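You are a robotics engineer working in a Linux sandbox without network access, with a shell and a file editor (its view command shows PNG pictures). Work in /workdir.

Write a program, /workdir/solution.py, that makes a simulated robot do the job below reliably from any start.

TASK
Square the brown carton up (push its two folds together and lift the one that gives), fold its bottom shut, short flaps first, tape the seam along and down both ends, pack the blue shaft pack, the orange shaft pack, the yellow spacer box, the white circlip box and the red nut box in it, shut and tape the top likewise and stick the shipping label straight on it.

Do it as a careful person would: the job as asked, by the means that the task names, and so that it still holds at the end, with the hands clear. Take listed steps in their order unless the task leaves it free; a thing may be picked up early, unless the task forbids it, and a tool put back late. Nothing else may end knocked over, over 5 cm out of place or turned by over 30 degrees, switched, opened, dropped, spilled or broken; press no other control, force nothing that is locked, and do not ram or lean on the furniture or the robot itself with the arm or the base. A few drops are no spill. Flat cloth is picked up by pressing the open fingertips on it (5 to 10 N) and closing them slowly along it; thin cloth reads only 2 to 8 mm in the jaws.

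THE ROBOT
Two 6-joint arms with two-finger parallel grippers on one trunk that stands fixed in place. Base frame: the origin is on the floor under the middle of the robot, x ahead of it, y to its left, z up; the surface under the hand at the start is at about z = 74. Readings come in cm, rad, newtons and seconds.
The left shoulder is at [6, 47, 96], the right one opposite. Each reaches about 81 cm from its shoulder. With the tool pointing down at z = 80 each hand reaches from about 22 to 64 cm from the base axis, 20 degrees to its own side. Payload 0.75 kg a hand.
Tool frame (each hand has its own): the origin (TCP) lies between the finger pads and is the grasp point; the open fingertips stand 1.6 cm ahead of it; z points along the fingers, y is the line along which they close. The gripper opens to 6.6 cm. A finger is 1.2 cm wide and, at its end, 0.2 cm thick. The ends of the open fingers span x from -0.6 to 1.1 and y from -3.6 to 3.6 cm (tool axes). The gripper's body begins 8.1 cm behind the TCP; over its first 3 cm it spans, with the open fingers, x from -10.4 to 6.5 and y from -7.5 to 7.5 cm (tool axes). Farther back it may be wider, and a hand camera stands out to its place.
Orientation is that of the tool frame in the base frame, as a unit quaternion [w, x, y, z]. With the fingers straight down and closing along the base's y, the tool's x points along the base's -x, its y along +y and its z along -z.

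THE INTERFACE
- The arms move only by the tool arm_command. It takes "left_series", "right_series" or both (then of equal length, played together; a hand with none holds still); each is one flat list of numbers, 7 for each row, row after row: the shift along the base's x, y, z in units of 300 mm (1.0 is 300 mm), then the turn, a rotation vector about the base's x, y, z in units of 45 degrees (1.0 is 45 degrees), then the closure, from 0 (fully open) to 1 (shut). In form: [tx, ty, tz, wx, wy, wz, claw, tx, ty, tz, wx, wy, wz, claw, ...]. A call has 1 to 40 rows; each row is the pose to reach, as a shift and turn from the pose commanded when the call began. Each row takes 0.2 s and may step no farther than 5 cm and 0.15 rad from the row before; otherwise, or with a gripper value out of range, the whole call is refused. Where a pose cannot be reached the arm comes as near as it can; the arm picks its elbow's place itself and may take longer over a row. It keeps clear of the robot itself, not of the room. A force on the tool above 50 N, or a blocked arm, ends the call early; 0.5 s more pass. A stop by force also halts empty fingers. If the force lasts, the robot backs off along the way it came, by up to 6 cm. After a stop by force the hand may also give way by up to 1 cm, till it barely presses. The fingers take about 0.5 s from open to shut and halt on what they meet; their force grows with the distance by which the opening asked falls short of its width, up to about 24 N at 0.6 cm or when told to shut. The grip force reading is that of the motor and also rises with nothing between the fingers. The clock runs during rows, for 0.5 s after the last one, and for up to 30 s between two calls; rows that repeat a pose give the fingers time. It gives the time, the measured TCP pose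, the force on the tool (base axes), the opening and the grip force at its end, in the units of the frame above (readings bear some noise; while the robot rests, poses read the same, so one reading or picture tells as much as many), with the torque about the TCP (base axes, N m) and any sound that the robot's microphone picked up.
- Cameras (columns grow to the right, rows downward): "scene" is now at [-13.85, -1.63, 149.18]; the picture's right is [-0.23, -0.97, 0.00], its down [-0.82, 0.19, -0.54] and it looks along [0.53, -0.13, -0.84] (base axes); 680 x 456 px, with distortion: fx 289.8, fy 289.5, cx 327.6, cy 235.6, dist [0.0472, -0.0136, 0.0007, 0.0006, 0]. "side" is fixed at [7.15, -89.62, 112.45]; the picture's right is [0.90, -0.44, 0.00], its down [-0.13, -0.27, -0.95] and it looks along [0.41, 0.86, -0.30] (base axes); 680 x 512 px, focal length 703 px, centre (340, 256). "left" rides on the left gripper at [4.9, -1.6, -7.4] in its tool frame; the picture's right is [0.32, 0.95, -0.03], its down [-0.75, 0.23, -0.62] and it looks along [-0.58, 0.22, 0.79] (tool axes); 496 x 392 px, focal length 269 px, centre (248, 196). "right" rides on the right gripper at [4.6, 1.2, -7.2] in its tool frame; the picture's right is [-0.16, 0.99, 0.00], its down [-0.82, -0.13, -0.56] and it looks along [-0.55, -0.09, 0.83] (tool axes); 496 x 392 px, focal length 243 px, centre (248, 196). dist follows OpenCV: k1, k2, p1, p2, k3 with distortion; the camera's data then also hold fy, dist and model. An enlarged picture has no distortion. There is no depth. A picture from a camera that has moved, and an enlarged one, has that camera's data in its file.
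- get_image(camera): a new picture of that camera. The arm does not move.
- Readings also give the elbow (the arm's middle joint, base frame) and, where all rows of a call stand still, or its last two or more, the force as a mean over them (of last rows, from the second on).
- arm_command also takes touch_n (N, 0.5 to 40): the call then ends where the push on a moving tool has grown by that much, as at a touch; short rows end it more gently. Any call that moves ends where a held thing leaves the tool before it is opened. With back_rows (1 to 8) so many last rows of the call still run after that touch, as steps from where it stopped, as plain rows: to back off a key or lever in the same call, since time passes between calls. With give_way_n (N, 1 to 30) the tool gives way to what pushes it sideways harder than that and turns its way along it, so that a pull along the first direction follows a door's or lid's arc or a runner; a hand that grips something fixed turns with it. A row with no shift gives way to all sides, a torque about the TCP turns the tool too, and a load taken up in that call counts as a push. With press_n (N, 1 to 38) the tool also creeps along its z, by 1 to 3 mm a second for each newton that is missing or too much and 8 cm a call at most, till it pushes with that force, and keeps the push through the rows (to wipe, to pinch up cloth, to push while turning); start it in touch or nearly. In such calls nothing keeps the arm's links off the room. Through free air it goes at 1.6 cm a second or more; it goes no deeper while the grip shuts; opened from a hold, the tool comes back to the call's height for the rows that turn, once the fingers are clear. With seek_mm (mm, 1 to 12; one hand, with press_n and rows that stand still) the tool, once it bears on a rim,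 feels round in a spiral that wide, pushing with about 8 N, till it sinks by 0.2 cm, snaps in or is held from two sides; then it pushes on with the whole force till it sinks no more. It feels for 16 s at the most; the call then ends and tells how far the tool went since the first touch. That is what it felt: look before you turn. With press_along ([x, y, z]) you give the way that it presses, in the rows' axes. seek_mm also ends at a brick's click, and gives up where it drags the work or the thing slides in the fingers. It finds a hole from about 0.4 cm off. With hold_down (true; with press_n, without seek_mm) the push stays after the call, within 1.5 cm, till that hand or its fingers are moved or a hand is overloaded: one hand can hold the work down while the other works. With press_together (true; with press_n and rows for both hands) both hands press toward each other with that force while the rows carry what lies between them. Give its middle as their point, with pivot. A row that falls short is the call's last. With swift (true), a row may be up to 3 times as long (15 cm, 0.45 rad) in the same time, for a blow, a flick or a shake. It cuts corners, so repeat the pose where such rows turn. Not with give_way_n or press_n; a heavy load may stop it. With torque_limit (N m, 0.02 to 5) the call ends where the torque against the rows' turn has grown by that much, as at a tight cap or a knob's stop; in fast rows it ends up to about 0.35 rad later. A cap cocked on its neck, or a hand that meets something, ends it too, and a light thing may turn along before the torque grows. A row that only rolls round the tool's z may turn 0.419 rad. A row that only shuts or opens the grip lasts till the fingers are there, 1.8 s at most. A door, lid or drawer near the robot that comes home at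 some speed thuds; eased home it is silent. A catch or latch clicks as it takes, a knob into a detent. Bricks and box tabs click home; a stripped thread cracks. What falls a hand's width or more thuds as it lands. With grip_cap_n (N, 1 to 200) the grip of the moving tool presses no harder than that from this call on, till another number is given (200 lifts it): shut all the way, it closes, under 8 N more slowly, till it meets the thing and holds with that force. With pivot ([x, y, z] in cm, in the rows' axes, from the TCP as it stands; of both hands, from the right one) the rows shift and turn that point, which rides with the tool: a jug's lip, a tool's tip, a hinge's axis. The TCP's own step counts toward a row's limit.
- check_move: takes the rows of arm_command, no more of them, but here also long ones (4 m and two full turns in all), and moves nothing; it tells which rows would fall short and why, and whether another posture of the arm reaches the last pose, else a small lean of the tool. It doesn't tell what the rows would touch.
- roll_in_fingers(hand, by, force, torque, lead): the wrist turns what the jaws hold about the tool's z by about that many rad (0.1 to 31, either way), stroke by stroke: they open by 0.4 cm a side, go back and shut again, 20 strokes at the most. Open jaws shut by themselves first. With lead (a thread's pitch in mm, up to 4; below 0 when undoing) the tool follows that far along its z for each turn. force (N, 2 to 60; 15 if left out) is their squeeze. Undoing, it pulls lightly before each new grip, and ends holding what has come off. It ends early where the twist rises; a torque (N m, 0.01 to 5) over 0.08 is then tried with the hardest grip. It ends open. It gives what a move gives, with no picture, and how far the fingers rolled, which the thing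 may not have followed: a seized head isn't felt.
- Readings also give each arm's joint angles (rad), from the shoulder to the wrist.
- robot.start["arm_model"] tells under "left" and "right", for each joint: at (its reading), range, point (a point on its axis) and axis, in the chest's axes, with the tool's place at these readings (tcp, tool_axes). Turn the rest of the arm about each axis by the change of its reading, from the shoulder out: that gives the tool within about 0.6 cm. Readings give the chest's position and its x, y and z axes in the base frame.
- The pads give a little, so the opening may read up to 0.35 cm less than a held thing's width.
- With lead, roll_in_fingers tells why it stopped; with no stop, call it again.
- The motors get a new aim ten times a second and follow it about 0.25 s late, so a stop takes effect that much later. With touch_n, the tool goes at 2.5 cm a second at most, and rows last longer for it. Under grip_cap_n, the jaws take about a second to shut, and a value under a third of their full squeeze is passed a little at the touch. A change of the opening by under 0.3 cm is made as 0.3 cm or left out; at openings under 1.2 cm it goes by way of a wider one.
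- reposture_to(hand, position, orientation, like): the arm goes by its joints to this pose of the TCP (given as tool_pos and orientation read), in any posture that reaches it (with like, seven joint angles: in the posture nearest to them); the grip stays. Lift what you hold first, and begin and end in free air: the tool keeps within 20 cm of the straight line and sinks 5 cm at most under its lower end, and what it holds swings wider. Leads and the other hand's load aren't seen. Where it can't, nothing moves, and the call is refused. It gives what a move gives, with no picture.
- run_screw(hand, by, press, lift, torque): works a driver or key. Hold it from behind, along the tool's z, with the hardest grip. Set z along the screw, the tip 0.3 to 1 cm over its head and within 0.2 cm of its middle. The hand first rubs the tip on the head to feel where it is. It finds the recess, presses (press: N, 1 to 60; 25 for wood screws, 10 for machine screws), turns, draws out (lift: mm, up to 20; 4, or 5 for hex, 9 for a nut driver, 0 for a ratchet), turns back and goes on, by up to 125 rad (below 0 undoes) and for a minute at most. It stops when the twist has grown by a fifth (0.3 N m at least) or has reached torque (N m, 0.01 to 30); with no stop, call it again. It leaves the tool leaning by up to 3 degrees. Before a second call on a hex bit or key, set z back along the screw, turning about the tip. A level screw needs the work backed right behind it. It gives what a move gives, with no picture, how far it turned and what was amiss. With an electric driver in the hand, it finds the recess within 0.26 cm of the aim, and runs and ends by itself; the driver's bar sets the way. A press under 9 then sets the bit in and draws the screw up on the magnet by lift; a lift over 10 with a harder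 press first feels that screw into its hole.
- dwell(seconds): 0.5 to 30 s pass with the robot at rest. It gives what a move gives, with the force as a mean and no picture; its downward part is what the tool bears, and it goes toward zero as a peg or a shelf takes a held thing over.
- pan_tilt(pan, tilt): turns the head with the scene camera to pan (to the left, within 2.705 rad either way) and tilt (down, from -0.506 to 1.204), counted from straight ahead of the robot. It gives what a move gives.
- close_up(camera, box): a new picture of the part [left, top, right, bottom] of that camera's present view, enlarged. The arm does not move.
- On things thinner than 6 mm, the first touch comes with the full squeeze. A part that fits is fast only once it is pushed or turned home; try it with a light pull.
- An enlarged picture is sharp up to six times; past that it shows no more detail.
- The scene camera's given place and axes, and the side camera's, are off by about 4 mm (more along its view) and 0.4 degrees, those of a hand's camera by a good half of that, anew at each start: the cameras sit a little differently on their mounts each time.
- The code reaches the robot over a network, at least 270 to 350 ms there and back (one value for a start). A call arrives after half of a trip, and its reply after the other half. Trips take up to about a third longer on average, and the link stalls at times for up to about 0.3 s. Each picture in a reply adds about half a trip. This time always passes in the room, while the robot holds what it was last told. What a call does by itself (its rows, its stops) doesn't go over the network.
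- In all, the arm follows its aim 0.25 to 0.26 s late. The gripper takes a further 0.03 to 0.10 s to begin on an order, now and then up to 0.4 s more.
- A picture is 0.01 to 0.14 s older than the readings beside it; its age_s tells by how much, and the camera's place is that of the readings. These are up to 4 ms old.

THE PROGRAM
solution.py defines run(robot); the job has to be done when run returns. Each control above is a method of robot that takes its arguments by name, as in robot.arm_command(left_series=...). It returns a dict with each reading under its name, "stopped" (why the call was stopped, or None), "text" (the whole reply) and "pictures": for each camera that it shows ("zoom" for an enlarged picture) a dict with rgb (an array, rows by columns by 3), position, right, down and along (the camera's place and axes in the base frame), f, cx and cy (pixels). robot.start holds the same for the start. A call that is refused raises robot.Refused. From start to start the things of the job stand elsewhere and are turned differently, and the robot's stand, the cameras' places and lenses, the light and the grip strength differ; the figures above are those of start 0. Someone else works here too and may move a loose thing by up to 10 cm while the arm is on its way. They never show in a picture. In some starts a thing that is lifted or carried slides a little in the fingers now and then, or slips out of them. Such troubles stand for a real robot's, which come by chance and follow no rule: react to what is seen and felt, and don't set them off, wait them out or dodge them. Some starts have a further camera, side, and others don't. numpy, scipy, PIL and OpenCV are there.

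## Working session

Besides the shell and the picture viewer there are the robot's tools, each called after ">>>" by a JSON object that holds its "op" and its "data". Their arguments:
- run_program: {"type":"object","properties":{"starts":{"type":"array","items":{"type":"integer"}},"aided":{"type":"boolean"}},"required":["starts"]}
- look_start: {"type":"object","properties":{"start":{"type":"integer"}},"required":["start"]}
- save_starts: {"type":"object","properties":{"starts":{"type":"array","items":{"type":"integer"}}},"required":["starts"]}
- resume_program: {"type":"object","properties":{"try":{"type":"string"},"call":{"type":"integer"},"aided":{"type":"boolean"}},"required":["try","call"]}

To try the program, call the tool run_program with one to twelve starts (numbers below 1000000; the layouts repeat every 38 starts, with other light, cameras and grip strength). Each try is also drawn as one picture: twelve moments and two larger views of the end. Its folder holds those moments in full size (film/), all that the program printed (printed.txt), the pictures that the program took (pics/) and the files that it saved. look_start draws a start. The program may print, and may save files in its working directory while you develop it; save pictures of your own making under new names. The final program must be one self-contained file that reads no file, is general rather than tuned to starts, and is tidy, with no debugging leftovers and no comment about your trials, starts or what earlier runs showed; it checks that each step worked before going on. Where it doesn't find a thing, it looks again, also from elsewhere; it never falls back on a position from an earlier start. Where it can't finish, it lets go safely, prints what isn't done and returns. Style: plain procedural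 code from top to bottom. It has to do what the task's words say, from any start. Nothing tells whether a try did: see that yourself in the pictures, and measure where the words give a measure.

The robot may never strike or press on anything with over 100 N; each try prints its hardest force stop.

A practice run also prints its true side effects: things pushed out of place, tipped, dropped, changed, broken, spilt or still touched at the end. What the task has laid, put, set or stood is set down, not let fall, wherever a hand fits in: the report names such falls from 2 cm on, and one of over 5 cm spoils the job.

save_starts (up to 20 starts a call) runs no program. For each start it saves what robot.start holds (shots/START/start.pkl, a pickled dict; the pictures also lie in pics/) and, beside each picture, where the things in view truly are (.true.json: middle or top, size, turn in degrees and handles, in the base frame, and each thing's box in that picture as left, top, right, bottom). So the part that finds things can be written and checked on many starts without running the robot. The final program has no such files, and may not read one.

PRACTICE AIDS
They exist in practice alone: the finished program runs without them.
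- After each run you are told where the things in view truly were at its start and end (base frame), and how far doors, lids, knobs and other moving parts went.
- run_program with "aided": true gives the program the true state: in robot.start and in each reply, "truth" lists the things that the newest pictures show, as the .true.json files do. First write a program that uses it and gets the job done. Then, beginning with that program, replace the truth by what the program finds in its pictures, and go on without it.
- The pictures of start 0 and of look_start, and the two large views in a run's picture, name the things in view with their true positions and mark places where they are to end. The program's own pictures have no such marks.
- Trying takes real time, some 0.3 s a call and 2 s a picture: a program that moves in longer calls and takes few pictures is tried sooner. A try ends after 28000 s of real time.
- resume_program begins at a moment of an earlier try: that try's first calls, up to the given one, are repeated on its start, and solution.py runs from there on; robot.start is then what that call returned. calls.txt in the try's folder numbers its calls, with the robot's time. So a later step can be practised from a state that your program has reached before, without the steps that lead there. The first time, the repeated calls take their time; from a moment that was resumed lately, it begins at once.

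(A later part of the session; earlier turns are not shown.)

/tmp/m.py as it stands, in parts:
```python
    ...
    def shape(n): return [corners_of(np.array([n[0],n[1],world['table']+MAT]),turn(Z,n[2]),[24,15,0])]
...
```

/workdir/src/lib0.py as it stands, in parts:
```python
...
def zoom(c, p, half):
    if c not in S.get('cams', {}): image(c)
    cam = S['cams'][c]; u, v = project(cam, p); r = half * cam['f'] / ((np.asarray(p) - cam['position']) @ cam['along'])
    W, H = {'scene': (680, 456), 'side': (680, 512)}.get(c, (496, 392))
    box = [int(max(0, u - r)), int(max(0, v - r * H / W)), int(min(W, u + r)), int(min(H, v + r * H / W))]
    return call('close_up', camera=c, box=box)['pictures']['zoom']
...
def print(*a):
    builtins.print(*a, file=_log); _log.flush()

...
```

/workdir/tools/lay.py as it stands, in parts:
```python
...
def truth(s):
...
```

View /workdir/v/a.png

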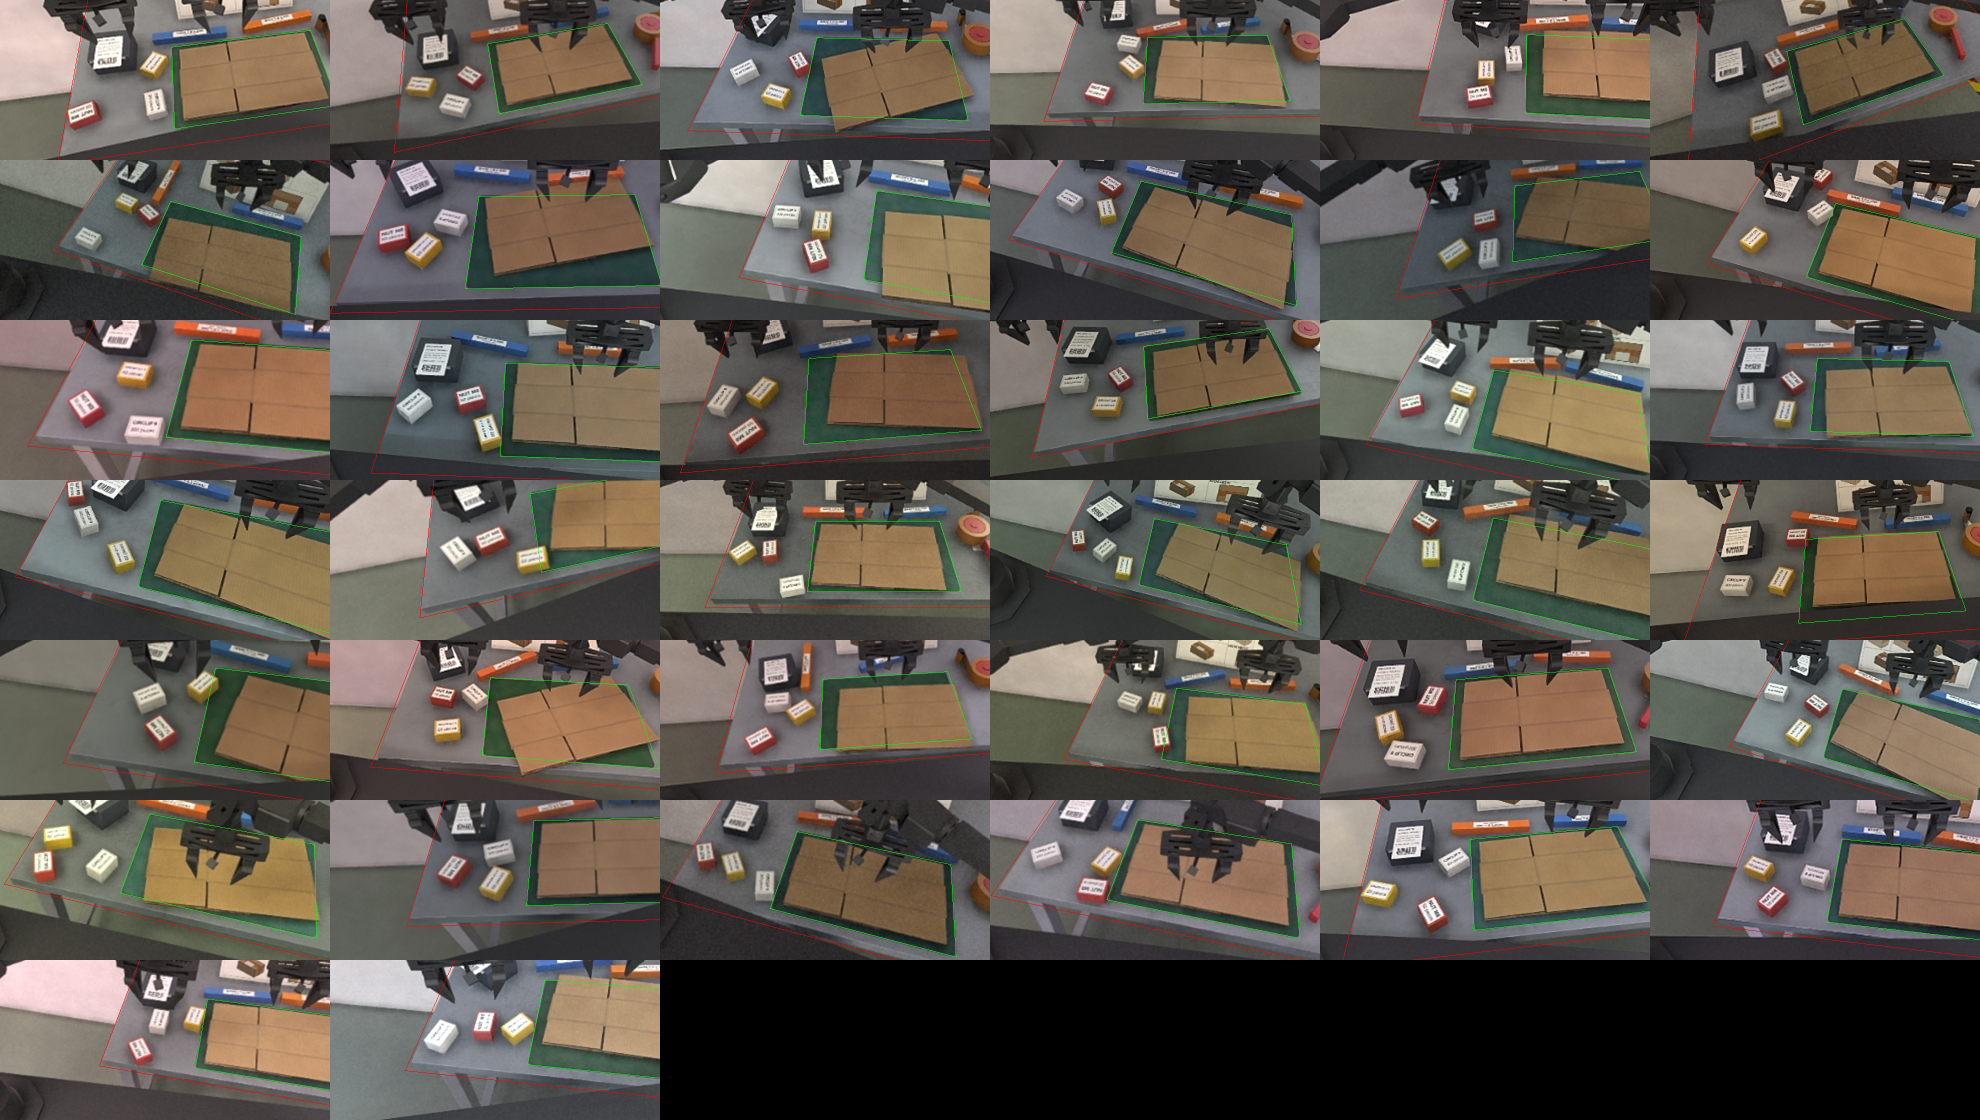

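```bash
cd /workdir && cat exp/e49.py exp/e50.py; cat runs/060*/log.txt | cut -c1-220 | tail -30; python3 - <<'EOF'
import sys; sys.path.insert(0,'tools'); from lay import truth
print([ (s,[round(x) for x in truth(s)['shipping label']['centre'][:2]],round(truth(s)['shipping label']['yaw']+90)) for s in range(38) if 'shipping label' in truth(s)])
print(truth(0)['shipping label'])
EOF
```

```text
def lab(tag):
    for k,t in S['truth'].items():
        if 'label' in k and 'feeder' not in k and t['n']==S['n']: print(S['n'],tag,{a:b for a,b in t.items() if a not in('box','n')})
def run(robot):
    begin(robot); M,u=S['M'],S['u']; w=np.cross(Z,u); G["dryframe"]=(M,u,w); h='left'
    t=S['truth']['shipping label']; C=np.array(t['centre']); a=rot(Z,t['yaw'])@Y; E=C-5.7*a; print(t, S['truth']['label feeder'])
    zoom('side',E,7)
    R=tool(lean(a,65),y=Z); p=tip_at(E+1.6*a,R)[0]
    P=[(p-4*a+14*Z,R,0.6),(p-4*a,R),(p,R),(p+12*Z,R)]; swing(h,P[0],branch(h,P))
    go(left=P[1:3],step=1.5,hold=1); show('',[h]); zoom('side',E,7); image(h); lab('at')
    go(left=(None,None,1),hold=4); show('',[h]); zoom('side',E,7); lab('pinch'); ckpt()
    for d in (-a+Z,-2*a+3*Z,-4*a+6*Z,-6*a+12*Z):
        go(left=(p+d,),step=0.7); show('',[h]); zoom('side',C+d/2,10); lab('lift')
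    image(h); ckpt()
def lab(tag):
    M,u=S['M'],S['u']; w=np.cross(Z,u)
    for k,t in S['truth'].items():
        if 'label' in k and 'feeder' not in k and t['n']==S['n']: print(S['n'],tag,np.array([u,w,Z])@(t['centre']-M),t['yaw'],t['tilt'],t['foot_top_z']-M[2],'carton',S['truth']['brown carton']['centre'],S['truth']['brown carton']['yaw'])
def run(robot):
    begin(robot); M,u=S['M'],S['u']; w=np.cross(Z,u); G["dryframe"]=(M,u,w); h='left'; T=M+5.35*Z
    zoom('side',[78,-12,80],12)
    def L(uu,z,dip,claw=1): return tip_at(T+uu*u+3*w+z*Z,tool(lean(u,90-dip),y=Z),claw)
    def Rr(uu,z,claw=0.4,ww=3): return tip_at(T+uu*u+ww*w+z*Z,tool(lean(-u,30),x=u),claw)
    def pic(t): zoom('side',T+3*w,11); lab(t)
    swing(h,L(-3,12,40)); pic('above')
    go(left=L(-3,7,45),step=1); pic('touch')
    go(left=L(-3.6,4,45),step=0.7); pic('4')
    go(left=L(-3.6,2,45),step=0.7); pic('2'); ckpt()
    P=[Rr(9,12),Rr(4.3,0)]; swing('right',P[0],branch('right',P)); go(right=[Rr(4.6,2),Rr(4.3,0.2)],step=1.5); lean_on(right=-8*Z); show(); pic('press')
    go(left=L(-3.6,2,45,0.75),hold=3); pic('open')
    go(left=L(-6.5,3.5,45,0.75),step=0.5); pic('back')
    go(left=L(-12,8,45,0.75),step=1); pic('away'); lean_on(right=0*Z); go(right=Rr(8,10)); pic('free'); zoom('scene',T,16); ckpt()
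swing left [ 0.7   0.    2.48 -1.91  0.72  0.89] [ 1.15  0.59  0.96 -0.27  0.76 -1.13]
180 above [-0.87  3.02 13.8 ] -139.0 52 [ 9.4 18.1] carton [30.6, -22.9, 87.0] -49.0
182 touch [-0.31  3.2   9.1 ] -140.0 43 [ 5.2 12.9] carton [30.6, -22.9, 87.0] -49.0
184 4 [0.03 3.3  7.5 ] -140.0 22 [5.2 9.8] carton [30.6, -22.9, 87.0] -49.0
186 2 [0.11 3.23 6.7 ] -140.0 2 [5.2 8.1] carton [30.7, -23.1, 87.0] -49.0
CKPT 186  t= 340.8
swing right [-0.02 -0.2   1.9   0.05  0.86 -0.08] [ 0.35  0.47  1.    0.51  1.84 -1.84]
189  l p=[ 35.77 -12.05  94.92] dp=[ 0.01  0.21 -0.56] dR=[0.5 0.3 0.3] F=[ 0.1 -0.9  5. ] T=[0.12 0.19 0.09] w=0.01 g=29.3
189  r p=[ 42.33 -19.4   94.26] dp=[ 0.08 -0.04  0.2 ] dR=[ 0.3 -0.5 -0. ] F=[-2.  -3.8 14.8] T=[-0.18  0.06  0.05] w=4.0 g=0.9
190 press [0.11 3.23 6.6 ] -140.0 0 [5.2 8. ] carton [30.7, -23.1, 87.0] -49.0
192 open [-0.25  3.28  6.3 ] -140.0 0 [5.2 7.3] carton [30.7, -23.0, 87.0] -49.0
194 back [-0.53  3.26  5.3 ] -140.0 0 [5.2 5.3] carton [30.7, -23.0, 87.0] -49.0
196 away [-0.53  3.26  5.3 ] -140.0 0 [5.2 5.3] carton [30.7, -23.0, 87.0] -49.0
199 free [-0.53  3.26  5.3 ] -140.0 0 [5.2 5.3] carton [30.7, -23.0, 87.0] -49.0
CKPT 200  t= 363.7
[(0, [49, 24], -4), (1, [50, 29], 9), (2, [60, 34], -24), (3, [67, 28], 9), (4, [61, 14], -18), (5, [45, 36], 13), (6, [64, 27], -15), (7, [56, 32], 32), (8, [58, 14], 20), (9, [65, 38], 9), (10, [59, 19], -12), (11, [54, 23], -10), (12, [59, 21], -13), (13, [48, 28], 2), (14, [64, 29], 22), (15, [59, 33], -8), (16, [51, 27], -16), (17, [49, 31], 5), (18, [54, 31], -12), (19, [59, 11], 11), (20, [54, 31], 1), (21, [51, 33], -24), (22, [58, 30], 10), (23, [44, 34], 4), (24, [60, 12], -19), (25, [58, 30], 33), (26, [58, 27], 8), (27, [63, 16], -1), (28, [51, 36], 1), (29, [60, 18], -19), (30, [58, 35], -31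), (31, [60, 14], -14), (32, [48, 40], 6), (33, [58, 36], -5), (34, [46, 32], 10), (35, [54, 20], -7), (36, [57, 15], -4), (37, [65, 13], -51)]
{'name': 'shipping label', 'centre': [48.8, 24.0, 81.3], 'size': [7.6, 11.4, 0.0], 'yaw': -94.0, 'tilt': 0, 'foot_top_z': [81.3, 81.4], 'box': [231, 160, 311, 236]}
```

```bash
cd /workdir && ls runs/060*/pics | head -5; grep -l -i leaflet exp/*.py; ls v | head -50
```

```text
225_left.json
225_left.png
226_zoom.json
226_zoom.png
228_zoom.json
a.png
lay.png
m0.png
m1.png
m2.png
m3.png
```

```bash
cd /workdir && ls runs/060*/pics/*zoom.png | head -20; python3 - <<'EOF'
import cv2,glob,numpy as np
f=sorted(glob.glob('runs/060*/pics/*zoom.png'))
print(len(f))
im=cv2.imread(f[0]); im2=cv2.imread(f[-1]); h=min(im.shape[0],im2.shape[0])
cv2.imwrite('v/a.png',np.hstack([cv2.resize(im,None,fx=1.5,fy=1.5)[:684],cv2.resize(im2,None,fx=1.5,fy=1.5)[:684,200:850]]))
EOF
```

```text
runs/060_start20/pics/226_zoom.png
runs/060_start20/pics/228_zoom.png
runs/060_start20/pics/231_zoom.png
runs/060_start20/pics/233_zoom.png
runs/060_start20/pics/235_zoom.png
runs/060_start20/pics/239_zoom.png
runs/060_start20/pics/241_zoom.png
runs/060_start20/pics/244_zoom.png
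runs/060_start20/pics/246_zoom.png
runs/060_start20/pics/249_zoom.png
runs/060_start20/pics/250_zoom.png
11Traceback (most recent call last):
  File "<stdin>", line 5, in <module>
    return _nx.concatenate(arrs, 1, dtype=dtype, casting=casting)
           ~~~~~~~~~~~~~~~^^^^^^^^^^^^^^^^^^^^^^^^^^^^^^^^^^^^^^^
ValueError: all the input array dimensions except for the concatenation axis must match exactly, but along dimension 0, the array at index 0 has size 684 and the array at index 1 has size 682
```

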